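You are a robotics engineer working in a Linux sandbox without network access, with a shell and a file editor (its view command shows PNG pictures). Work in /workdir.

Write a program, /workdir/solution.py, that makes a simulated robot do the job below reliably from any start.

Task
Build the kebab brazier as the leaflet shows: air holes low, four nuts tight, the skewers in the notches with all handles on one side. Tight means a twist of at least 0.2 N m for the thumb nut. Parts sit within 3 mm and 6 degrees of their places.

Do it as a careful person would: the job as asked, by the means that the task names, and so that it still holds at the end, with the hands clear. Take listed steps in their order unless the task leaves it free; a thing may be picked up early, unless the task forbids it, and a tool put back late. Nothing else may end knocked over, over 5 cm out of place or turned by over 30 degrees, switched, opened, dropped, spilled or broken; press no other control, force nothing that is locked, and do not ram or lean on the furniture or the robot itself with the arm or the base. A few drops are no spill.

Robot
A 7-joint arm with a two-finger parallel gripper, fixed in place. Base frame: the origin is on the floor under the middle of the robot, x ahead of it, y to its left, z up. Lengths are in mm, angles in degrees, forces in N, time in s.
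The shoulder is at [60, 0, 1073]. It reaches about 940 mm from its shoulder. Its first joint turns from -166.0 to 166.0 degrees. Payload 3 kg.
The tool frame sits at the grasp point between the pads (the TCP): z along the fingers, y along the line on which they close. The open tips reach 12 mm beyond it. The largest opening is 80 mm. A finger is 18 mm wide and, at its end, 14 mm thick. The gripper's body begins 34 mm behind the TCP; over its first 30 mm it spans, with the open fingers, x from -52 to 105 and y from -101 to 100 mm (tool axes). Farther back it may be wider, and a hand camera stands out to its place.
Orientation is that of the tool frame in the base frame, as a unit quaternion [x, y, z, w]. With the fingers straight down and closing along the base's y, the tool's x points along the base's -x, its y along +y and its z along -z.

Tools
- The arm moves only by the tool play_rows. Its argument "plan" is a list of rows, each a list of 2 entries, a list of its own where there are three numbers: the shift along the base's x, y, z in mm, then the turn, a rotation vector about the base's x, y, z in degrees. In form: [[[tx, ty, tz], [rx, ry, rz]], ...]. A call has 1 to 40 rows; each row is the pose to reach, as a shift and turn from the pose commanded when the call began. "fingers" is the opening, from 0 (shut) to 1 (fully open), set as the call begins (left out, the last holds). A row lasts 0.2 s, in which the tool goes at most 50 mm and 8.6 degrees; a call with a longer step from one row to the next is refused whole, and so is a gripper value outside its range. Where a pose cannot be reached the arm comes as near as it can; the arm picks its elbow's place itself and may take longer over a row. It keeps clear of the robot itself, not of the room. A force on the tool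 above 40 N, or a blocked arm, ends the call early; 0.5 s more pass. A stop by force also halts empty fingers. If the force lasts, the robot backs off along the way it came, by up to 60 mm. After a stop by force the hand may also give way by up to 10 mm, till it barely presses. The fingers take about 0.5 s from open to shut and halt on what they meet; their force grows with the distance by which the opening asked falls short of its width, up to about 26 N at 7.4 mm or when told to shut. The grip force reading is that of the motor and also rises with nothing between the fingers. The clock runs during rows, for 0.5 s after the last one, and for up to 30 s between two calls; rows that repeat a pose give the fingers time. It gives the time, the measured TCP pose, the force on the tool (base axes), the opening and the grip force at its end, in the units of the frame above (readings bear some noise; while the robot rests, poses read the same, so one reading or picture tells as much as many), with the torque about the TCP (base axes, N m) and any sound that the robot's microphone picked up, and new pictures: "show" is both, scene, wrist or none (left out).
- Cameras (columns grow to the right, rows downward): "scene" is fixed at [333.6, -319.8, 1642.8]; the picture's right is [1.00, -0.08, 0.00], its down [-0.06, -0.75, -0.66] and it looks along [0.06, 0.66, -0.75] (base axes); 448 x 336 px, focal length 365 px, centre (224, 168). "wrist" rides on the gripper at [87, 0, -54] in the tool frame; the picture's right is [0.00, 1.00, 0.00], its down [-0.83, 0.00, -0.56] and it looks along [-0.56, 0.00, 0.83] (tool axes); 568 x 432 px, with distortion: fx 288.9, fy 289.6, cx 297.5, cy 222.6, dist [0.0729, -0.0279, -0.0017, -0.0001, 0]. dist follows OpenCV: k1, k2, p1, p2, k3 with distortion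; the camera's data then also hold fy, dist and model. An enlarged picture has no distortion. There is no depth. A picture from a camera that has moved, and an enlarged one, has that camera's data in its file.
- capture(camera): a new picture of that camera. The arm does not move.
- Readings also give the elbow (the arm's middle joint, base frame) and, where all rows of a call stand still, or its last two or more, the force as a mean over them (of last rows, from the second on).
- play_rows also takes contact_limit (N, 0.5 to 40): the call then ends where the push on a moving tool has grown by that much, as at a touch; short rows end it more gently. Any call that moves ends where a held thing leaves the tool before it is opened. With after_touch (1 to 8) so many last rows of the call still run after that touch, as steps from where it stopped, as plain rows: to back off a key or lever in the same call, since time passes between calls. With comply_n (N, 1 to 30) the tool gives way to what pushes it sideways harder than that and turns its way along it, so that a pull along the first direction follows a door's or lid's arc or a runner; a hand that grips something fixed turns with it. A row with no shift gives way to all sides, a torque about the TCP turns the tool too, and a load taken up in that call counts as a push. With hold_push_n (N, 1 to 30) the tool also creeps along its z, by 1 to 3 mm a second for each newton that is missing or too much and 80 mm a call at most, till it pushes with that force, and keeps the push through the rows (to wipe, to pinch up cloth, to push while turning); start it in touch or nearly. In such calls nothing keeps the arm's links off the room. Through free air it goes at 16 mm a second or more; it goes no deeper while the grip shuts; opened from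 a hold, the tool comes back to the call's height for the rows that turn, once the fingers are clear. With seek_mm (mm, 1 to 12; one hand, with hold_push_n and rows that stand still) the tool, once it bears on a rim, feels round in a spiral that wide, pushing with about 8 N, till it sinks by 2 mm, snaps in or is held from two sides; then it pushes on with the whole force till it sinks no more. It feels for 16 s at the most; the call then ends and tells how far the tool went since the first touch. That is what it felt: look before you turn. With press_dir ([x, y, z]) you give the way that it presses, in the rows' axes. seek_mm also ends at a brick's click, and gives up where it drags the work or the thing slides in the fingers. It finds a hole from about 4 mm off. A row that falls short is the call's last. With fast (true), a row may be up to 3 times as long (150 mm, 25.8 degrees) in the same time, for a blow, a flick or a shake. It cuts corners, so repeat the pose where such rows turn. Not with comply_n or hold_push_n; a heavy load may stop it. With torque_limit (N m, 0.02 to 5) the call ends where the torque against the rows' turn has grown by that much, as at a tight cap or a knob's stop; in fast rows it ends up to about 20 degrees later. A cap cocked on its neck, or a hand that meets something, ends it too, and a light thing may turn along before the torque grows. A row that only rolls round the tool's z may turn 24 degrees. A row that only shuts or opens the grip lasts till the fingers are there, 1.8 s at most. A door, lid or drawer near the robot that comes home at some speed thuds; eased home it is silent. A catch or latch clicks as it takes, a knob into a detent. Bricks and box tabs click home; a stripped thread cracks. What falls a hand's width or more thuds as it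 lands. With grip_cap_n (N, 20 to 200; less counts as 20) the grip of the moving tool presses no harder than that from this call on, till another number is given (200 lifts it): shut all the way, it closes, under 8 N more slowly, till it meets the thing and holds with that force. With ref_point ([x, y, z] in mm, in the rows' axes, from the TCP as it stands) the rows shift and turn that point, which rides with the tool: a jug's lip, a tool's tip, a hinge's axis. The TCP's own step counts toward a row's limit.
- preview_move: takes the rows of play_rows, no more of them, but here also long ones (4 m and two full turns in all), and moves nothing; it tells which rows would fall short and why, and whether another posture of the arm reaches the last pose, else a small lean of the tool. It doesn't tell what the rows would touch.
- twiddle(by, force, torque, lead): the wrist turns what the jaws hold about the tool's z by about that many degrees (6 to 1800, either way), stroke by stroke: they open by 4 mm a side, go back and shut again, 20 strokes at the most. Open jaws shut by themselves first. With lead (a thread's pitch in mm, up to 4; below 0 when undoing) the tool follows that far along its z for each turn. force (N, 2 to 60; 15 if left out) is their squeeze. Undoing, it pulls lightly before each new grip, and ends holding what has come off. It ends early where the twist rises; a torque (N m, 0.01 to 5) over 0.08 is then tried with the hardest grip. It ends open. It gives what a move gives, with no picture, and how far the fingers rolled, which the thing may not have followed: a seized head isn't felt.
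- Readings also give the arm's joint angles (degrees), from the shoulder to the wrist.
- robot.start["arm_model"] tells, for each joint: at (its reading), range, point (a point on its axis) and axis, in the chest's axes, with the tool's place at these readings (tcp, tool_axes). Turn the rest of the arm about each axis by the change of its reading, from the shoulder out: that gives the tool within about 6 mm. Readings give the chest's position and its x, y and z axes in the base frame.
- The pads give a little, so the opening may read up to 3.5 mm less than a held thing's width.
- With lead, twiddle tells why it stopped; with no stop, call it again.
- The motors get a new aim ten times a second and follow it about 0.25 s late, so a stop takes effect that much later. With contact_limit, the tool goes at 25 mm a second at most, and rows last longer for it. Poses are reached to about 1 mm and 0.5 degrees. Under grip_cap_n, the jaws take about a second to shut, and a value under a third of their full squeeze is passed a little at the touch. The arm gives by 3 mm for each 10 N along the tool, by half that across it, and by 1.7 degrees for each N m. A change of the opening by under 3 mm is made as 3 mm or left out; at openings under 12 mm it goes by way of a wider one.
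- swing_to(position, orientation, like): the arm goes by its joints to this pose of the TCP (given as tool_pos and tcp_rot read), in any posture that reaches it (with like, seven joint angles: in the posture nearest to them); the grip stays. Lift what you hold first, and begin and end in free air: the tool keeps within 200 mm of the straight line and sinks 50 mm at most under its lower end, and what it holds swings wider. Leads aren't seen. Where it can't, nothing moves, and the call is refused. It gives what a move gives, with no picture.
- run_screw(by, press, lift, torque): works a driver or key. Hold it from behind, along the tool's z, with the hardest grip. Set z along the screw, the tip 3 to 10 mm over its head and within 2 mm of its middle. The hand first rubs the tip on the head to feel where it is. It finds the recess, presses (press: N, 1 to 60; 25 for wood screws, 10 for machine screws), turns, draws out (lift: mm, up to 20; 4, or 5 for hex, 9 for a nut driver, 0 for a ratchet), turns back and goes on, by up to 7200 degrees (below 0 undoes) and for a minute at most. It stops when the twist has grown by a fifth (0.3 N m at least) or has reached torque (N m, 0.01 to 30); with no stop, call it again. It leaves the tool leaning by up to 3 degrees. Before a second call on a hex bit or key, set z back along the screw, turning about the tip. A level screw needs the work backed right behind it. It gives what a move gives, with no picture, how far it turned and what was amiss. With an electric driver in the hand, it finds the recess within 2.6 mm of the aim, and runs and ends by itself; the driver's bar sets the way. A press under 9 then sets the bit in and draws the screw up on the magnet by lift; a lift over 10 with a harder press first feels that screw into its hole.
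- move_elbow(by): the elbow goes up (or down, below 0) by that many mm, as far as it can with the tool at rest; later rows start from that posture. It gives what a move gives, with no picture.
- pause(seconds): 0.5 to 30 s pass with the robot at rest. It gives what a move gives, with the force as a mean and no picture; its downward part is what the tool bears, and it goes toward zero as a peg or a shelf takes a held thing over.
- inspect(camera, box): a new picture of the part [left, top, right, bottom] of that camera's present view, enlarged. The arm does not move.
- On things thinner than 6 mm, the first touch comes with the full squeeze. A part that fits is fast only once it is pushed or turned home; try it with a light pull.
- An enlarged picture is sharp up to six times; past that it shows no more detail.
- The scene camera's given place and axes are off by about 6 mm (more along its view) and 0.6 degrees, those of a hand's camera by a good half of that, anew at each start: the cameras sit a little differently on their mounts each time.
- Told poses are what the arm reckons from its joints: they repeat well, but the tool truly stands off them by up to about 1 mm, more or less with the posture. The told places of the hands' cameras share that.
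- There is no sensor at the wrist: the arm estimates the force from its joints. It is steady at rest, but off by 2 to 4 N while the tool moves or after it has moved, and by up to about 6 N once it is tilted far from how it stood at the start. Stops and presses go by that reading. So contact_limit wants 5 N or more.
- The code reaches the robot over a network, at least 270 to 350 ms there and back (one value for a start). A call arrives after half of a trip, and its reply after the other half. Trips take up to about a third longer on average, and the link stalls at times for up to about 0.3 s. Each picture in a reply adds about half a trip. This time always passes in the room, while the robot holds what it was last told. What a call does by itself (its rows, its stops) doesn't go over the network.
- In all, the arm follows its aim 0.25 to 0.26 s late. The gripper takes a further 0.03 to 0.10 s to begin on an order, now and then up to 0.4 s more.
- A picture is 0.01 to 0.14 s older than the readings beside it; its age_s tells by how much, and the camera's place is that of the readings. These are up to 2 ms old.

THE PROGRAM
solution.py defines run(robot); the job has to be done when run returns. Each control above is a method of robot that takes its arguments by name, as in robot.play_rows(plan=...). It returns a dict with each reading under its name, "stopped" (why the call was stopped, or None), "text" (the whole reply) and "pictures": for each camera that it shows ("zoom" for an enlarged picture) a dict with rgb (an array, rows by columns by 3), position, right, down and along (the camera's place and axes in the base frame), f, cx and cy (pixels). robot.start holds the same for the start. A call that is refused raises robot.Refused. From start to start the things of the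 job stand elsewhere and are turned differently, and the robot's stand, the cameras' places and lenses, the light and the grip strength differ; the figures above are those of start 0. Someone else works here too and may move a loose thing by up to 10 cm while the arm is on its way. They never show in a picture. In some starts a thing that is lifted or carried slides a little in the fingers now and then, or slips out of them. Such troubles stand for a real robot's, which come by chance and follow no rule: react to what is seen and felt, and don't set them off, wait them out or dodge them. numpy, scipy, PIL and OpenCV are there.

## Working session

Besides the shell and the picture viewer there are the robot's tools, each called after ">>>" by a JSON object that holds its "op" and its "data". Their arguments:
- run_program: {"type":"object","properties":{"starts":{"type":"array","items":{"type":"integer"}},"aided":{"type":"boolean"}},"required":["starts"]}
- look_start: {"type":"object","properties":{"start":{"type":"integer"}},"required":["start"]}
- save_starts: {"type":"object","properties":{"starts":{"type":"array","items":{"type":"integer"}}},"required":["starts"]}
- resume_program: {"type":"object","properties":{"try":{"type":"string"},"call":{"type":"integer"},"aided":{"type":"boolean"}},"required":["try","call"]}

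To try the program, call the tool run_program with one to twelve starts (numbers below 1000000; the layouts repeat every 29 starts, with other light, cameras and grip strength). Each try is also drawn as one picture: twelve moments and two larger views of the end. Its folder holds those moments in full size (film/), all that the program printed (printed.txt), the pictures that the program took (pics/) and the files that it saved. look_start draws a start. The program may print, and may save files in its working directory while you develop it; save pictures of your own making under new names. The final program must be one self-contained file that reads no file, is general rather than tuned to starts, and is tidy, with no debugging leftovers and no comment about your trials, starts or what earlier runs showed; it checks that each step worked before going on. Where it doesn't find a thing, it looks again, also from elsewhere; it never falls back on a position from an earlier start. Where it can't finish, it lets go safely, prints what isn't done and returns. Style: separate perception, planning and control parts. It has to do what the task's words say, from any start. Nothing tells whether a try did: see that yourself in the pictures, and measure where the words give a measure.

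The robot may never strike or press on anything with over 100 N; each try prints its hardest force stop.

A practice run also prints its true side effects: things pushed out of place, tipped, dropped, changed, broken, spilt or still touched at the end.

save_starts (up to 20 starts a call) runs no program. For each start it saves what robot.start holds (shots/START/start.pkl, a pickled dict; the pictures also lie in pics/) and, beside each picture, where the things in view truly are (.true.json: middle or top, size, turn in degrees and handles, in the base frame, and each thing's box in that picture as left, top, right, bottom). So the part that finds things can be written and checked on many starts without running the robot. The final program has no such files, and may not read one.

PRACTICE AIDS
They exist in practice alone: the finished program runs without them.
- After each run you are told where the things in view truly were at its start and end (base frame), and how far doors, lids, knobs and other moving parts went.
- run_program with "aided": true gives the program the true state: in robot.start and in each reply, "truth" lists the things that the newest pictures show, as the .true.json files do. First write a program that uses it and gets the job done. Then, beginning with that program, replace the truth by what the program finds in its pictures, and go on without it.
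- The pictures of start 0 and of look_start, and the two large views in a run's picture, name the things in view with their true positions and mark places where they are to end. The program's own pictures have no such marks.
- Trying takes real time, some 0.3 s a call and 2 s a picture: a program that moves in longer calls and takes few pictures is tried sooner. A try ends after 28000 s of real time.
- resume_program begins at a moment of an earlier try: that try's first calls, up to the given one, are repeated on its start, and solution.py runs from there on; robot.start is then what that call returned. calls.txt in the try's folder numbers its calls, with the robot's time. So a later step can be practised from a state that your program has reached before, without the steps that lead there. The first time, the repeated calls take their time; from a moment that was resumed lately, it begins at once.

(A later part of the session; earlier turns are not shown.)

```bash
cd /workdir && cat src/90_builder.py; cat dev/tail_log.py
```

```text
# ----------------------------------------------------------------------------
# The job
# ----------------------------------------------------------------------------

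class Builder:
    """Works through the leaflet's steps, and looks into whatever goes wrong."""

    PATIENCE = 16
    REPEATS = 6
    MOST_MOVES = 45

    def __init__(self, robot):
        self.arm = Arm(robot)
        self.eye = Eye(robot, self.arm)
        self.surveyor = Surveyor(robot, self.arm, self.eye)
        self.scene = self.surveyor.survey()
        self.planner = Planner(self.arm.kinematics, self.scene)
        self.handler = Handler(self.arm, self.eye, self.planner)

    def look_from(self, tools):
        views = []
        for tool in tools:
            tool = max(tool, self.planner.aloft(tool), key=lambda each: each[2, 3])
            with suppress(NoWay):
                self.handler.travel(tool)
                if self.arm.opening < Arm.FULL_OPENING - 2:
                    self.arm.set_opening(Arm.FULL_OPENING)
                views.append(self.eye.look())
        return views

    def look_round(self, place):
        azimuth = self.arm.kinematics.azimuth(place)
        centre = np.r_[place[:2], self.scene.table] - max(self.arm.kinematics.radius(place) - 720, 0) * heading(azimuth)
        return self.look_from(downward(centre + (0, 0, 240) + 20 * heading(azimuth + yaw), azimuth + yaw, 14)
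                              for yaw in (345, 270, 180, 95))

    def look_into(self, suspect):
        """Find a thing anew: where it was, else anywhere on the table."""
        review(self.scene, self.look_round(suspect.centre), suspect)
        if self.scene.lost:
            centre = self.scene.base.pose[:3, 3]
            views = self.look_from(self.surveyor.station_poses(MAIN_STATIONS + SPARE_STATIONS, centre))
            for thing in seek_lost(self.scene, views, centre, 750):
                review(self.scene, self.look_round(thing.centre), thing)

    def clear_hand(self):
        if self.handler.held is not None:
            self.scene.doubt(self.handler.held)
            self.handler.put_down()
        self.handler.rise()

    def advance(self, last):
        """Make one move toward the end of a step, or of an earlier one that has come undone."""
        self.clear_hand()
        while self.scene.doubtful:
            self.look_into(self.scene.doubtful[0])
            del self.scene.doubtful[0]
        step = self.planner.first_open(last)
        if step is not None:
            plan = self.planner.next_move(step)
            if plan is None:
                raise Setback(f"no {step.name} can be taken", *self.scene.loose(step), *self.scene.lost)
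            self.handler.carry_out(plan)

    def do_step(self, step):
        reasons = []
        for _ in range(self.MOST_MOVES):
            if not self.scene.doubtful and self.planner.first_open(step) is None:
                return
            try:
                self.advance(step)
            except Setback as setback:
                self.scene.doubt(*setback.suspects)
                reasons.append(str(setback))
                if len(reasons) > self.PATIENCE or reasons.count(reasons[-1]) > self.REPEATS:
                    raise
        raise Setback(f"the {step.name}s take too many moves")

    def check_work(self):
        """Look at the finished brazier from all sides; tells whether its top is still as it was put."""
        views = self.look_round(self.scene.base.centre)
        follow_carrier(self.scene, self.scene.base, views)
        for thing in self.scene.of_kind(NUT, SKEWER):
            fit = track_standing(self.scene, thing, views, 5)
            if fit.support < Handler.SEEN:
                self.scene.doubt(thing)
            elif thing.kind is SKEWER and distance(fit.pose, thing.pose) > TOLERANCE:
                thing.pose, thing.carrier = fit.pose, None
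        return not self.scene.doubtful and not self.scene.loose(SKEWER)

    def build(self):
        for _ in range(3):
            for step in STEPS:
                self.do_step(step)
            if self.check_work():
                return
        raise Setback("the finished brazier does not look right")

    def withdraw(self):
        """Set down what is held and take the hand away from the work."""
        with suppress(Setback):
            self.clear_hand()
        with suppress(Setback):
            if self.handler.held is not None:
                self.handler.let_go()
            self.handler.rise()

    def undone(self):
        counts = {f"{kind.name}(s) not in place": len(self.scene.vacant(kind)) for kind in STEPS}
        counts["nut(s) not tight"] = len(self.planner.slack_nuts())
        return [f"{count} {fault}" for fault, count in counts.items() if count]


def run(robot):
    try:
        builder = Builder(robot)
    except Setback as setback:
        print(f"Nothing is built: {setback}.")
        return
    try:
        builder.build()
    except Exception as trouble:
        builder.withdraw()
        print(f"Not done: {trouble}.", *builder.undone(), sep="\n")
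import pickle, time, traceback, sys
LOG=open('out.txt','w'); REC=dict(shots=[],events=[]); G={}
np.set_printoptions(suppress=True,precision=1,linewidth=220)
def P(*a): print('%4.0f'%G.get('clock',0),*a,file=LOG,flush=True)
NAMES={'post':'corner post','rail':'notched rail','grate':'coal grate','skewer':'short skewer','long plate':'long plate','short plate':'short plate','nut':'thumb nut'}
def terr(kind,frame):
    T=[t for t in G.get('truth') or [] if t['name']==NAMES.get(kind.name)]
    if not T: return ''
    c=transform(frame,kind.middle); t=min(T,key=lambda t:np.linalg.norm(c-t['centre']))
    return 'ERR %s yaw %.1f tilt %.0f/%s'%(c-t['centre'],wrap(yaw_of(frame)-t['yaw']-(90 if kind is SKEWER else 0),360/kind.folds),tilt_of(frame),t.get('tilt'))
def six(a,b):
    d=inverse(a)@b; return np.r_[d[:3,3],rotation_between(np.eye(4),d)]
class Spy:
    def __init__(s,r): s.r=r; s.start=r.start; s.Refused=r.Refused; s.n=0
    def __getattr__(s,name):
        f=getattr(s.r,name)
        def call(**k):
            s.n+=1; rep=f(**k); G['clock']=rep.get('clock',G.get('clock',0)); G['n']=s.n; G['rep']=rep
            if name in('capture','inspect'): G['truth']=rep.get('truth')
            if name=='twiddle': P('  twiddle',k,'rolled',rep.get('fingers rolled'),'z %.1f'%(rep['tool_pos'][2]-740),rep['stopped'])
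            elif rep.get('stopped') and 'contact_limit' not in k: P('  STOP',name,rep['stopped'],np.array(rep['tool_pos']))
            if 'thud' in rep['text'] or 'crack' in rep['text']: P('  SOUND',[l for l in rep['text'].split('\n') if 'thud' in l or 'crack' in l])
            return rep
        return call
def wrapm(cls,name,before=None,after=None):
    f=getattr(cls,name) if isinstance(cls,type) else globals()[name]
    def g(*a,**k):
        if before: before(*a,**k)
        r=f(*a,**k)
        if after: after(r,*a,**k)
        return r
    if isinstance(cls,type): setattr(cls,name,g)
    else: globals()[name]=g
def snap(sc): return [(t.kind.name,t.pose.copy(),t.carrier and t.carrier.kind.name) for t in sc.things]
def ev(what,thing,fit,sc=None,**k): REC['events'].append(dict(what=what,shot=len(REC['shots'])-1,kind=thing.kind.name,guess=thing.pose.copy(),fit=tuple(fit),scene=sc and snap(sc),**k))
def pitch(t): return round(np.degrees(np.arctan2(t[2,0],-t[2,2])))
def pd(p): return 'w%d x%d p%d r%d>p%d r%d t%d'%(p.grip.width,p.grip.tool[0,3],pitch(p.pick.tool),roll_of(p.pick.tool),pitch(p.place.tool),roll_of(p.place.tool),tilt_of(p.place.frame))
def state(sc,eye):
    T=sc.things+sc.lost
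    return dict(things=snap(sc),lost=[(t.kind.name,t.pose,None) for t in sc.lost],extra=[dict(fallen=t.fallen,tight=t.tight,home=t.home) for t in T],ground=sc.ground,table=sc.table,corr=eye.correction,bal=eye.balance,mount=eye.mount)
def on_shot(r,eye,*a):
    G['eye']=eye; REC['shots'].append(dict(n=G['n'],pic={k:v for k,v in r.picture.items() if k!='rgb'},tool=r.tool,opening=r.opening,truth=G.get('truth')))
def on_plan(h,p):
    pickle.dump(state(h.scene,h.eye),open('state%d.pkl'%G['n'],'wb'))
    Bi=inverse(h.scene.base.pose); G['Bi']=Bi
    P('PLAN #%d'%G['n'],p.action,p.thing.kind.name,transform(Bi,p.thing.pose[:3,3]).round(),'->',transform(Bi,p.place.frame[:3,3]).round(),pd(p),'cost %.0f'%p.cost,'open',p.pick.opening,p.place.opening)
def on_look(b,t):
    st=state(b.scene,b.eye); st['suspect']=(t.kind.name,t.pose,t.fallen,b.scene.things.index(t) if t in b.scene.things else None); pickle.dump(st,open('state%d.pkl'%G['n'],'wb'))
def on_review(sc,views,t):
    REC.setdefault('reviews',[]).append(dict(shots=[s['n'] for s in REC['shots'][-len(views):]],scene=snap(sc),lost=[(x.kind.name,x.pose) for x in sc.lost],suspect=(t.kind.name,t.pose.copy(),sc.things.index(t) if t in sc.things else None),ground=sc.ground)); G['quiet']=True; P('REVIEW #%d'%G['n'],t.kind.name)
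def on_settle(r,sc,t,frame,views):
    G['truth']=[x for s in REC['shots'][-len(views):] for x in s['truth'] or []]
    P('  FOUND',t.kind.name,transform(inverse(sc.base.pose),t.centre).round(),'tilt %.0f'%tilt_of(t.pose),t.carrier and t.carrier.kind.name,terr(t.kind,t.pose))
wrapm(Eye,'shoot',after=on_shot)
wrapm(Handler,'carry_out',before=on_plan)
wrapm(None,'track_standing',after=lambda r,sc,t,v,s,held=None:(ev('standing',t,r,sc,held=held and (held.frames,held.halves)),P('  chk' if G.get('quiet') else '  see #%d'%G['n'],t.kind.name,'%d/%d'%r[1:],six(t.pose,r.pose)[[0,1,3,5]],terr(t.kind,r.pose))))
for _n in('track_base','track_holder'): wrapm(None,_n,after=lambda r,sc,c,v,g,held=NOTHING,asides=():(ev('base',c,r,sc,held=(held.frames,held.halves)),P('  '+c.kind.name,'#%d'%G['n'],'%d/%d'%r[1:],six(c.pose,r.pose)[[0,1,5]])))
wrapm(None,'review',before=on_review,after=lambda r,sc,v,t:(G.update(quiet=False),sc.lost and P('  LOST',[x.kind.name for x in sc.lost],[(x['centre'],x.get('tilt')) for s in REC['shots'][-len(v):][:1] for x in s['truth'] or [] if x['name']==NAMES[sc.lost[0].kind.name]])))
wrapm(None,'settle',after=on_settle)
wrapm(None,'seek_fallen',after=lambda r,sc,k,*a:P('  seek',k.name,'%d/%d'%r[1:]))
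wrapm(Builder,'look_into',before=on_look)
wrapm(None,'track_held',after=lambda r,sc,t,v,tool,*a:(ev('held',t,r),P('  held #%d'%G['n'],'%d/%d'%r[1:],six(tool,r.pose@inverse(t.pose)@tool),terr(t.kind,r.pose))))
wrapm(Handler,'inspect',before=lambda h,t:P('  inspect',terr(t.kind,t.pose)))
wrapm(Handler,'lower',after=lambda r,h,tool,push:P('  lower',push,'gap %.1f'%r,'F',np.array(G['rep']['wrist_force']),'o',h.arm.opening,(h.arm.stopped or '')[:30]))
wrapm(Arm,'feel',after=lambda r,a,w:P('  feel',G['rep'].get('the tool went since the first touch'),(a.stopped or '')[17:70]))
wrapm(Handler,'grasp',after=lambda r,h,p:P('  grasped',h.arm.opening))
_adv=Builder.advance
def _advance(b,step):
    try: _adv(b,step)
    except Setback as s:
        P('SETBACK #%d'%G['n'],s,[transform(inverse(b.scene.base.pose),t.centre).round() for t in s.suspects[:2]]); raise
Builder.advance=_advance
wrapm(Handler,'put_down',before=lambda h:P('PUTDOWN #%d'%G['n'],h.held.kind.name))
wrapm(Handler,'let_go',before=lambda h:P('LETGO #%d'%G['n'],h.held.kind.name))
wrapm(None,'has_swung',after=lambda r,*a:r and P('  swung'))
def final_report(sc,T):
    Bi=inverse(sc.base.pose); out=[]
    for kind in STEPS:
        for t in T or []:
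            if t['name']==NAMES[kind.name]:
                c=transform(Bi,t['centre']); e=min((c-transform(s,kind.middle) for s in SEATS[kind]),key=np.linalg.norm); out.append('%s %.1f t%s'%(kind.name[:5],np.linalg.norm(e),t.get('tilt')))
    P('FINAL',out)
plain_run=run
def run(robot):
    t0=time.process_time()
    try: plain_run(Spy(robot))
    except Exception: P(traceback.format_exc()); raise
    finally:
        P('END cpu %.0f'%(time.process_time()-t0))
        if 'eye' in G: REC.update(corr=G['eye'].correction,bal=G['eye'].balance)
        REC['start']={k:v for k,v in robot.start.items()}; pickle.dump(REC,open('rec.pkl','wb'))
_build=Builder.build
def _logged_build(b):
    try: _build(b)
    except Setback: raise
    except Exception: P('Error',traceback.format_exc()); raise
Builder.build=_logged_build
wrapm(Handler,'roll_flat',before=lambda h,t:P('  ROLLFLAT',terr(t.kind,t.pose)))
```

```bash
cd /workdir && cat dev/final.py; sed -n 140,212p src/20_parts.py; sed -n 40,76p src/55_grips.py; ls start0/pics; cat start0/pics/000_scene.json | head -c 1500; ls runs/054_start213
```

```text
import sys,os; sys.path.insert(0,'/workdir/dev')
from rec import *
for run in sys.argv[1:]:
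    if not os.path.exists(f'/workdir/runs/{run}/rec.pkl'): continue
    R=Rec(run); T={}
    for n in list(R.shots)[-4:]:
        for t in R.shots[n]['truth'] or []: T[t['name'],tuple(np.round(np.array(t['centre'])/6))]=t
    T=list(T.values()); ev=[e for e in R.events if e.get('scene')]
    if not ev or not T: continue
    B=ev[-1]['scene'][0][1]; P=np.array([t['centre'] for t in T if t['name']=='corner post' and abs(t['centre'][2]-789)<2])
    if len(P)<3: print(run,'posts',len(P)); continue
    for _ in range(3):
        l=transform(inverse(B),P)[:,:2]; s=np.sign(l)*(115,55); d=l-s
        B=B@level_pose(*d.mean(0),0,np.degrees((s[:,0]*d[:,1]-s[:,1]*d[:,0]).sum()/(s**2).sum()))
    out=[]
    for kind in (LONG_PLATE,SHORT_PLATE,GRATE,RAIL,SKEWER):
        E=[]
        for t in T:
            if t['name']==NAMES[kind.name]:
                c=transform(inverse(B),t['centre']); E.append(min((c-transform(s,kind.middle) for s in SEATS[kind]),key=np.linalg.norm))
        out.append(kind.name[:2]+' '+' '.join('%.1f,%.1f'%tuple(e[:2]) if kind in(SKEWER,GRATE) else '%.1f'%np.linalg.norm(e) for e in E))
    print(run[:3],run[9:],' | '.join(out))
    blade = Solid.of(((-56, 120), both(2.5), both(2.5)))
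    grip = transform(turn(y=90), lathe((5.8, -120), (7.75, -113.5), (7.75, -60.5), (6.8, -56)))
    steel = np.vstack([box((-56, 108), both(2.5), both(2.5)), [(120, 0, 0)]])
    stances = [shift(-90, 0, height) @ turn(y=dip) @ shift(90) for height, dip in ((9, 1.9), (24.5, 0), (13, -12))]
    return Kind("skewer", handle + blade, [Feature([grip], BROWN), Feature([steel], MIRROR)],
                [Patch(handle, BROWN)], 1, stances)


def rack_kind():
    bars = Solid.of(*[(both(114), (SLOT_PITCH * slot + side * 2.25, SLOT_PITCH * slot + side * 12)[::side], (0, 20))
                      for slot in (-1, 0, 1) for side in (-1, 1)])
    solid = bars + Solid.of((both(114), both(54), (0, SLOT_FLOOR)))
    tops = [corners[corners[:, 2] > 0] for corners in bars.corners()]
    whole, middle_plate = Solid.of((both(114), both(54), (0, 20))), Solid.of((both(108), both(1.5), (64, 65)))
    return Kind("rack", solid, [Feature(solid.corners(), WOOD), Feature(tops, MIRROR)],
                [Patch(whole, WOOD), Patch(middle_plate, GLEAM)])


def rest_kind():
    bars = Solid.of(*[(both(104), (55 * side - 7, 55 * side + 7), (0, 22)) for side in (-1, 1)],
                    *[((86 * side - 7, 86 * side + 7), both(48), (0, 10)) for side in (-1, 1)])
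    return Kind("skewer rest", bars, [Feature(bars.corners(), WOOD)], [Patch(bars, WOOD)])


def leaflet_kind():
    lean = turn(x=60)
    sheet = Solid.of((both(214), (0, 305), (-4, 0))).at(lean)
    figures = Solid.of(((65, 140), (33, 75), (0, 0)), ((-147, -57), (25, 80), (0, 0))).at(lean)
    face = transform(lean, box(both(214), (0, 305), [0]))
    return Kind("leaflet", sheet, [Feature([face], MIRROR)], [Patch(figures, INK)], folds=1)


BASE, POST, GRATE, RAIL, NUT, SKEWER = base_kind(), post_kind(), grate_kind(), rail_kind(), nut_kind(), skewer_kind()
LONG_PLATE, SHORT_PLATE = plate_kind("long plate", 216, range(-88, 89, 22)), plate_kind("short plate", 96, (-26, 0, 26))
PLATES = (LONG_PLATE, SHORT_PLATE)
RACK, REST, LEAFLET = rack_kind(), rest_kind(), leaflet_kind()
RACK_LOAD = ([(LONG_PLATE, shift(0, y, SLOT_FLOOR)) for y in (0, SLOT_PITCH)]
             + [(SHORT_PLATE, shift(x, -SLOT_PITCH, SLOT_FLOOR)) for x in both(64)])

POST_TOP = FLOOR + WALL
SKEWER_OFFSET = 24.0
SEATS = {POST: [shift(ROD_X * x, ROD_Y * y, FLOOR) for x, y in CORNERS],
         LONG_PLATE: [shift(0, y, FLOOR) for y in both(ROD_Y)],
         SHORT_PLATE: [level_pose(x, 0, FLOOR, 90) for x in both(ROD_X)],
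         GRATE: [shift(0, 0, FLOOR)],
         RAIL: [shift(0, y, POST_TOP) for y in both(ROD_Y)],
         NUT: [shift(ROD_X * x, ROD_Y * y, POST_TOP + 6) for x, y in CORNERS],
         SKEWER: [level_pose(NOTCH_PITCH * notch, -SKEWER_OFFSET, POST_TOP + 9, 90) for notch in range(-2, 3)]}
STEPS = list(SEATS)


def in_slot(kind, frame):
    """A plate's pose in the rack's frame, set squarely into the nearest slot."""
    x, y, _ = transform(frame, kind.middle)
    return shift(x, y - wrap(y, SLOT_PITCH), SLOT_FLOOR) @ kind.resting(pose(rotation=np.round(frame[:3, :3])))


def pad_solid(opening):
    return Solid.of(*[(both(9), (side * opening / 2, side * (opening / 2 + 9.1))[::side], (-4.7, 10.05))
                      for side in (-1, 1)])


def finger_solid(opening):
    half = opening / 2
    return Solid.of(*[extent for side in (-1, 1) for extent in (
        (both(9), (side * half, side * (half + 14))[::side], (-5, 12)),
        (both(9), (side * (half + 5), side * (half + 21))[::side], (-15, -5)),
        (both(10), (side * (half + 5), side * (half + 26))[::side], (-34, -15)))])


HAND_BODY = Solid.of((both(24), both(101), (-50, -34)), (both(32), both(101), (-105, -50)),
                     ((-52, -30), both(16), (-72, -35)), ((72, 110), both(16), (-80, -46)),
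                     ((30, 80), both(10), (-95, -60)), (both(55), both(55), (-260, -105)))
GRIPS = {POST: grips(22, [(0, 42, 0), (0, 45, 4)], FINE_PITCHES)
         + grips(22, [(0, 48, 12)], FINE_PITCHES, exact=False)
         + grips(31, [(0, 42, 14), (0, 46, 18)], FINE_PITCHES, yaws=(22, -22, 45), exact=False)
         + turning_grips(POST.resting(turn(y=90)), 22, [(14, 3, 0), (0, 3, 4), (20, 8, 6), (-18, 6, 12)])
         + turning_grips(POST.resting(turn(y=90)), 62, [(0, 3, 30)], yaws=both(90))
         + turning_grips(POST.resting(turn(y=180)), 22, [(0, 42, 0)]),
         LONG_PLATE: plate_grips(LONG_PLATE, [(27, 42, 0), (36, 42, 3)], (0, 42, 3)),
         SHORT_PLATE: plate_grips(SHORT_PLATE, [(0, 44, 0)], (24, 44, 3)),
         GRATE: grips(8, [(0, 35, 0)]) + grips(8, [(0, 41, 8)], exact=False),
         RAIL: grips(6, [(0, 8.5, 0)]) + grips(6, [(19, 9, 12), (-19, 9, 12)], exact=False)
         + turning_grips(shift(0, 3, 11) @ turn(x=90), 6, [(0, 16, 0)]),
         NUT: grips(26, [(0, 14, 0)], [0]) + grips(26, [(0, 14, 0)], FINE_PITCHES[1:], exact=False)
         + turning_grips(NUT.resting(turn(y=90)), 26, [(6, 4, 0), (6, 8, 4)])
         + turning_grips(NUT.resting(turn(y=90)), 26, [(0, 4, 30)], yaws=both(90))
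         + turning_grips(NUT.resting(turn(y=180)), 26, [(0, 1.5, 0), (0, 5, 8)]),
         SKEWER: grips(16, [(-70, -6, 0), (-90, -6, 5), (-105, -6, 10)], PITCHES, (0, 10, -10, 20, -20), (0, 180))
         + grips(5, [(5, -6, 10), (-35, -5, 13), (45, -6, 13), (5, -4.5, 14), (45, -3.2, 20)], PITCHES, (0,), (0, 180))}
RIGHTING_GRIPS = grips(3, [(x, 30, 10 + abs(x) / 4) for x in range(-42, 43, 6)], (0, 13, -13), exact=False)
TOW_GRIPS = grips(3, [(0, 26, 0)], [0]) + grips(3, [(0, 38, 2), (30, 38, 8)], PITCHES[:5])

Halt = namedtuple("Halt", "rank site release rest")
TABLE, SLOT, WALLS = "table", "slot of the rack", "top of the walls"


def halt(kind, rank, release, rest=None, site=TABLE):
    """Let go in one attitude, a thing comes to rest in another; rank is how many more halts it may need."""
    return Halt(rank, site, kind.resting(release), kind.resting(release if rest is None else rest))


HALTS = {POST: [halt(POST, 0, turn()), halt(POST, 1, turn(y=90))],
         GRATE: [halt(GRATE, 0, turn())],
         RAIL: [halt(RAIL, 0, turn()), halt(RAIL, 0, turn(x=50), turn(), WALLS), halt(RAIL, 1, turn(x=90))],
         NUT: [halt(NUT, 0, turn()), halt(NUT, 0, turn(y=15), turn()),
               *[halt(NUT, 1, turn(y=tilt), turn(y=73)) for tilt in (73, 90, 108)], halt(NUT, 2, turn(y=180))],
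         SKEWER: [halt(SKEWER, 0, SKEWER.stances[0])],
         **{kind: [halt(kind, 0, turn(), site=SLOT), halt(kind, 1, turn(y=90), site=SLOT), halt(kind, 2, turn(x=90))]
            for kind in PLATES}}
000_scene.json
000_scene.png
000_wrist.json
000_wrist.png
{"position": [333.6, -319.8, 1642.8], "right": [0.9964, -0.0848, 0.0], "down": [-0.0638, -0.7497, -0.6587], "along": [0.0559, 0.6564, -0.7524], "f": 364.7, "cx": 224.0, "cy": 168.0, "age_s": 0.044}calls.txt
film
film.png
out.txt
pics
printed.txt
rec.pkl
solution.py
state122.pkl
state144.pkl
state166.pkl
state189.pkl
state211.pkl
state231.pkl
state260.pkl
state289.pkl
state310.pkl
state324.pkl
state345.pkl
state357.pkl
state377.pkl
state39.pkl
state391.pkl
state412.pkl
state426.pkl
state439.pkl
state458.pkl
state477.pkl
state496.pkl
state517.pkl
state530.pkl
state59.pkl
state79.pkl
state99.pkl
```

View /workdir/runs/054_start220/film.png

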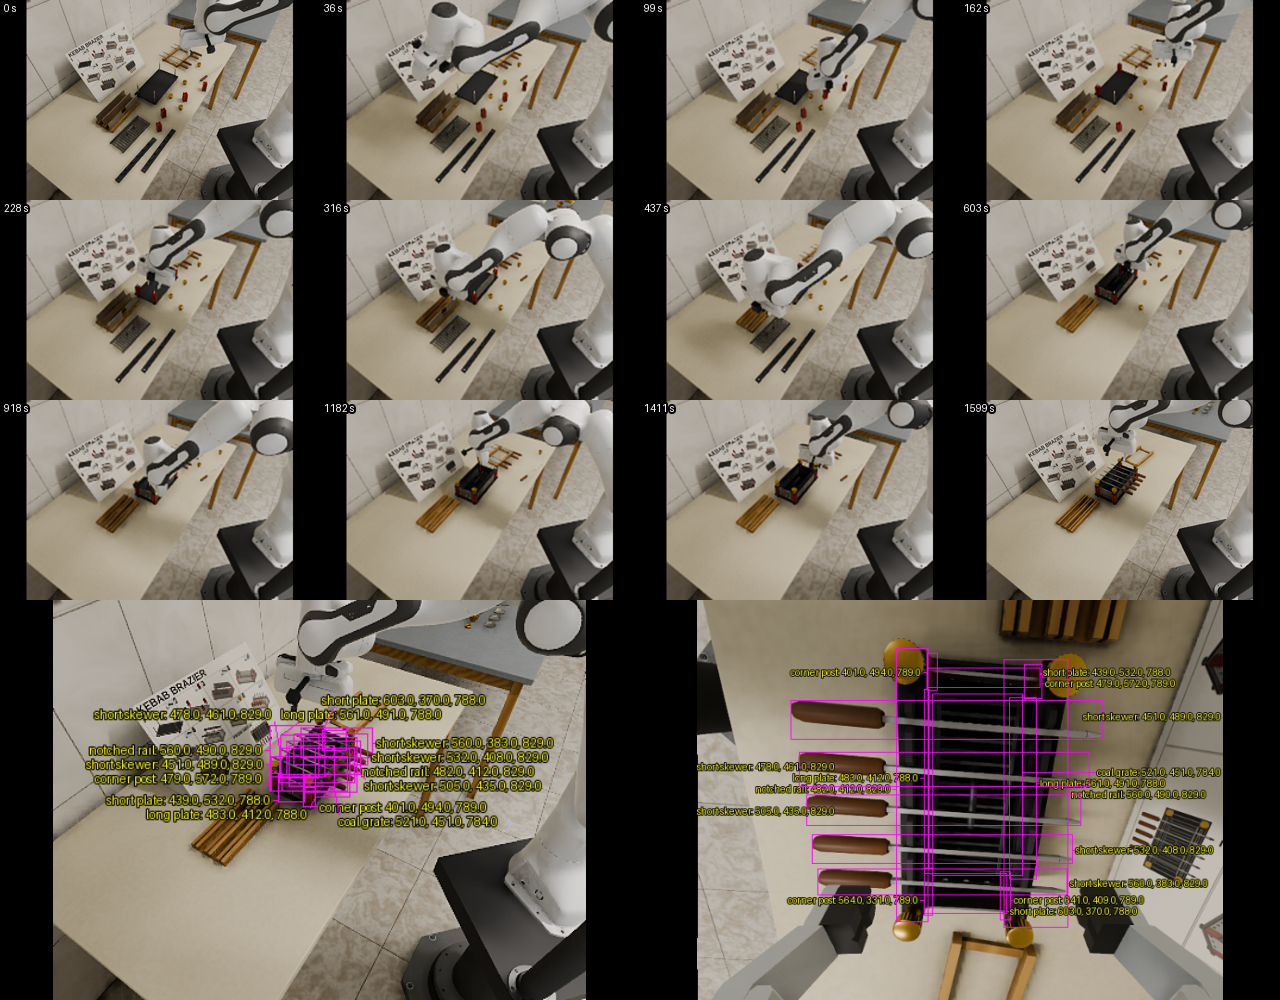

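```bash
cd /workdir && python3 dev/final.py $(ls runs | grep "^049\|^051\|^052\|^054") > tmp/fin.txt; python3 - <<'E'
import re,numpy as np
L=[];M=[]
for l in open('/workdir/tmp/fin.txt'):
    if '| sk' not in l: continue
    v=[tuple(map(float,p.split(','))) for p in l.split('| sk')[1].split()]
    v=[p for p in v if abs(p[1])<20]
    L+=v
    if v: M.append(np.mean(v,0))
L=np.array(L);M=np.array(M);print(len(L),L.mean(0),L.std(0),'per-run mean sd',M.std(0)); print(np.sort(L[:,1]).round(1)[[0,1,2,3,4,5,-8,-7,-6,-5,-4,-3,-2,-1]])
E
grep -n "TOLERANCE" src/*.py; grep -h "inspect\|see #.*skewer\|chk skewer\|PLAN.*skewer" runs/054_start220/out.txt | tail -32; cat tmp/reg14_v2.log
```

```text
197 [3.13553299 0.80050761] [30.49552445  1.06597099] per-run mean sd [46.5872659   0.49298269]
[-2.2 -2.2 -2.  -1.8 -1.6 -1.6  2.3  2.4  2.5  2.8  2.8  2.8  3.   5.1]
src/20_parts.py:14:TOLERANCE = 3.0
src/90_builder.py:87:            elif thing.kind is SKEWER and distance(fit.pose, thing.pose) > TOLERANCE:
1248   inspect 
1412   inspect 
1412 PLAN #470 seat skewer [290.  28.  24.] -> [-76. -24.  89.] w16 x-70 p0 r0>p0 r0 t0 cost 0 open 26.0 29.0
1417   see #473 skewer 127/135 [-0.6 -1.   0.  -0. ] ERR [ 0.1 -0.5  1.1] yaw -0.2 tilt 0/0
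1420   see #475 skewer 138/160 [-0.3 -0.3  0.  -0. ] ERR [ 0.1 -0.9  1.1] yaw -0.2 tilt 0/0
1446   inspect ERR [  1.3   0.4 -53.4] yaw -0.0 tilt 0/1
1446   see #489 skewer 127/142 [0.9 0.6 0.  0. ] ERR [0.5 0.5 0.6] yaw 0.0 tilt 0/0
1446 PLAN #489 seat skewer [378.  17.  24.] -> [-38. -24.  89.] w16 x-70 p0 r0>p0 r0 t0 cost 2 open 26.0 25.0
1450   see #492 skewer 128/135 [-0.4 -1.   0.   0.1] ERR [ 0.4 -1.3  1.1] yaw -0.3 tilt 0/0
1454   see #494 skewer 143/159 [-0.   0.3  0.   0.1] ERR [ 0.1 -1.1  1.1] yaw -0.2 tilt 0/0
1480   inspect ERR [ 27.2 -27.5   0.6] yaw -0.0 tilt 0/0
1480   see #508 skewer 131/142 [-0.2 -0.6  0.  -0. ] ERR [0.5 0.  0.6] yaw -0.1 tilt 0/0
1480 PLAN #508 seat skewer [246.  34.  24.] -> [ -0. -24.  89.] w16 x-70 p13 r0>p13 r0 t0 cost 8 open 36.0 25.0
1485   see #511 skewer 133/140 [-0.4 -1.1  0.  -0.1] ERR [ 0.2 -0.5  1.1] yaw -0.2 tilt 0/0
1488   see #513 skewer 135/149 [-0.2 -0.   0.   0. ] ERR [ 0.  -0.7  1.1] yaw -0.2 tilt 0/0
1512   inspect ERR [ 27.1 -26.3   0.6] yaw -0.0 tilt 0/0
1512   see #527 skewer 129/137 [ 0.6  0.2  0.  -0. ] ERR [0.4 0.3 0.6] yaw -0.0 tilt 0/0
1512 PLAN #527 seat skewer [421.  12.  24.] -> [ 38. -24.  89.] w16 x-70 p0 r0>p0 r0 t0 cost 2 open 36.0 25.0
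1516   see #530 skewer 128/135 [-0.3 -0.9  0.   0. ] ERR [ 0.2 -1.   1.1] yaw -0.2 tilt 0/0
1518   see #532 skewer 141/160 [-0.4 -0.1  0.   0. ] ERR [-0.  -1.2  1.1] yaw -0.2 tilt 0/0
1543   inspect ERR [ 27.2 -27.3   0.6] yaw -0.0 tilt 0/0
1543   see #546 skewer 131/141 [ 0.6 -0.3  0.  -0.1] ERR [ 0.9 -0.1  0.6] yaw -0.1 tilt 0/0
1543 PLAN #546 seat skewer [ 300. -228.    6.] -> [ 76. -24.  89.] w16 x-70 p-4 r0>p-6 r0 t0 cost 5 open 36.0 25.0
1548   see #549 skewer 123/127 [-0.3  0.4 -0.   0.2] ERR [0.3 0.6 0.7] yaw 0.0 tilt 2/15
1550   see #551 skewer 129/153 [-0.3 -0.  -0.   0. ] ERR [0.1 0.9 0.7] yaw 0.0 tilt 2/15
1575   inspect ERR [ 27.2 -27.1   0.6] yaw -0.1 tilt 0/0
1575   see #565 skewer 121/134 [1.9 0.2 0.  0. ] ERR [ 0.4 -0.6  0.6] yaw -0.0 tilt 0/0
1598   see #578 skewer 406/538 [1.3 0.7 0.  0. ] ERR [0.2 0.6 0.6] yaw 0.0 tilt 0/0
1598   see #578 skewer 418/557 [ 0.5 -0.3  0.  -0. ] ERR [0.2 0.4 0.6] yaw -0.0 tilt 0/0
1598   see #578 skewer 460/563 [1.5 0.5 0.  0. ] ERR [0.2 0.8 0.6] yaw 0.0 tilt 0/0
1598   see #578 skewer 490/562 [ 1.5 -0.   0.  -0.1] ERR [0.7 0.5 0.6] yaw -0.1 tilt 0/0
1598   see #578 skewer 423/538 [2.6 1.  0.  0.1] ERR [-0.2  0.1  0.6] yaw 0.0 tilt 0/0
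```

```bash
cd /workdir && grep ",5.1\|,-2.2" tmp/fin.txt; cat tmp/reg14_v2.log; ls -la tmp/reg14_v2*; ps aux | grep reg14 | head -3
```

```text
051 174 lo 0.7 0.4 | sh 0.6 1.1 | gr -0.4,-0.7 | ra 1.2 1.2 | sk 0.7,0.7 0.0,-2.2 0.2,1.4 0.4,1.4 0.5,1.4
052 205 lo 1.1 1.0 | sh 1.4 0.8 | gr 0.7,-0.0 | ra 1.1 1.7 | sk 0.4,-2.2 -0.4,0.7 -0.2,0.7 0.7,1.4 0.2,2.1
052 207 lo 0.7 252.5 | sh 281.2 159.4 | gr -364.0,-83.1 | ra 398.8 369.2 | sk -510.4,-144.4 151.0,76.2 357.2,-1.0 239.8,5.1 279.2,108.9
-rw-r--r-- 1 agent agent     0 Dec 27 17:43 tmp/reg14_v2.log
-rw-r--r-- 1 agent agent 42816 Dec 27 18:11 tmp/reg14_v2_0.pkl
agent    16361  0.0  0.1   5260  4216 ?        S    17:43   0:00 sh -c python3 tmp/reg14.py v2 0 plate; python3 tmp/reg14.py v2 1 plate
agent    16921  0.0  0.0   4320  2664 ?        S    18:11   0:00 grep reg14
```

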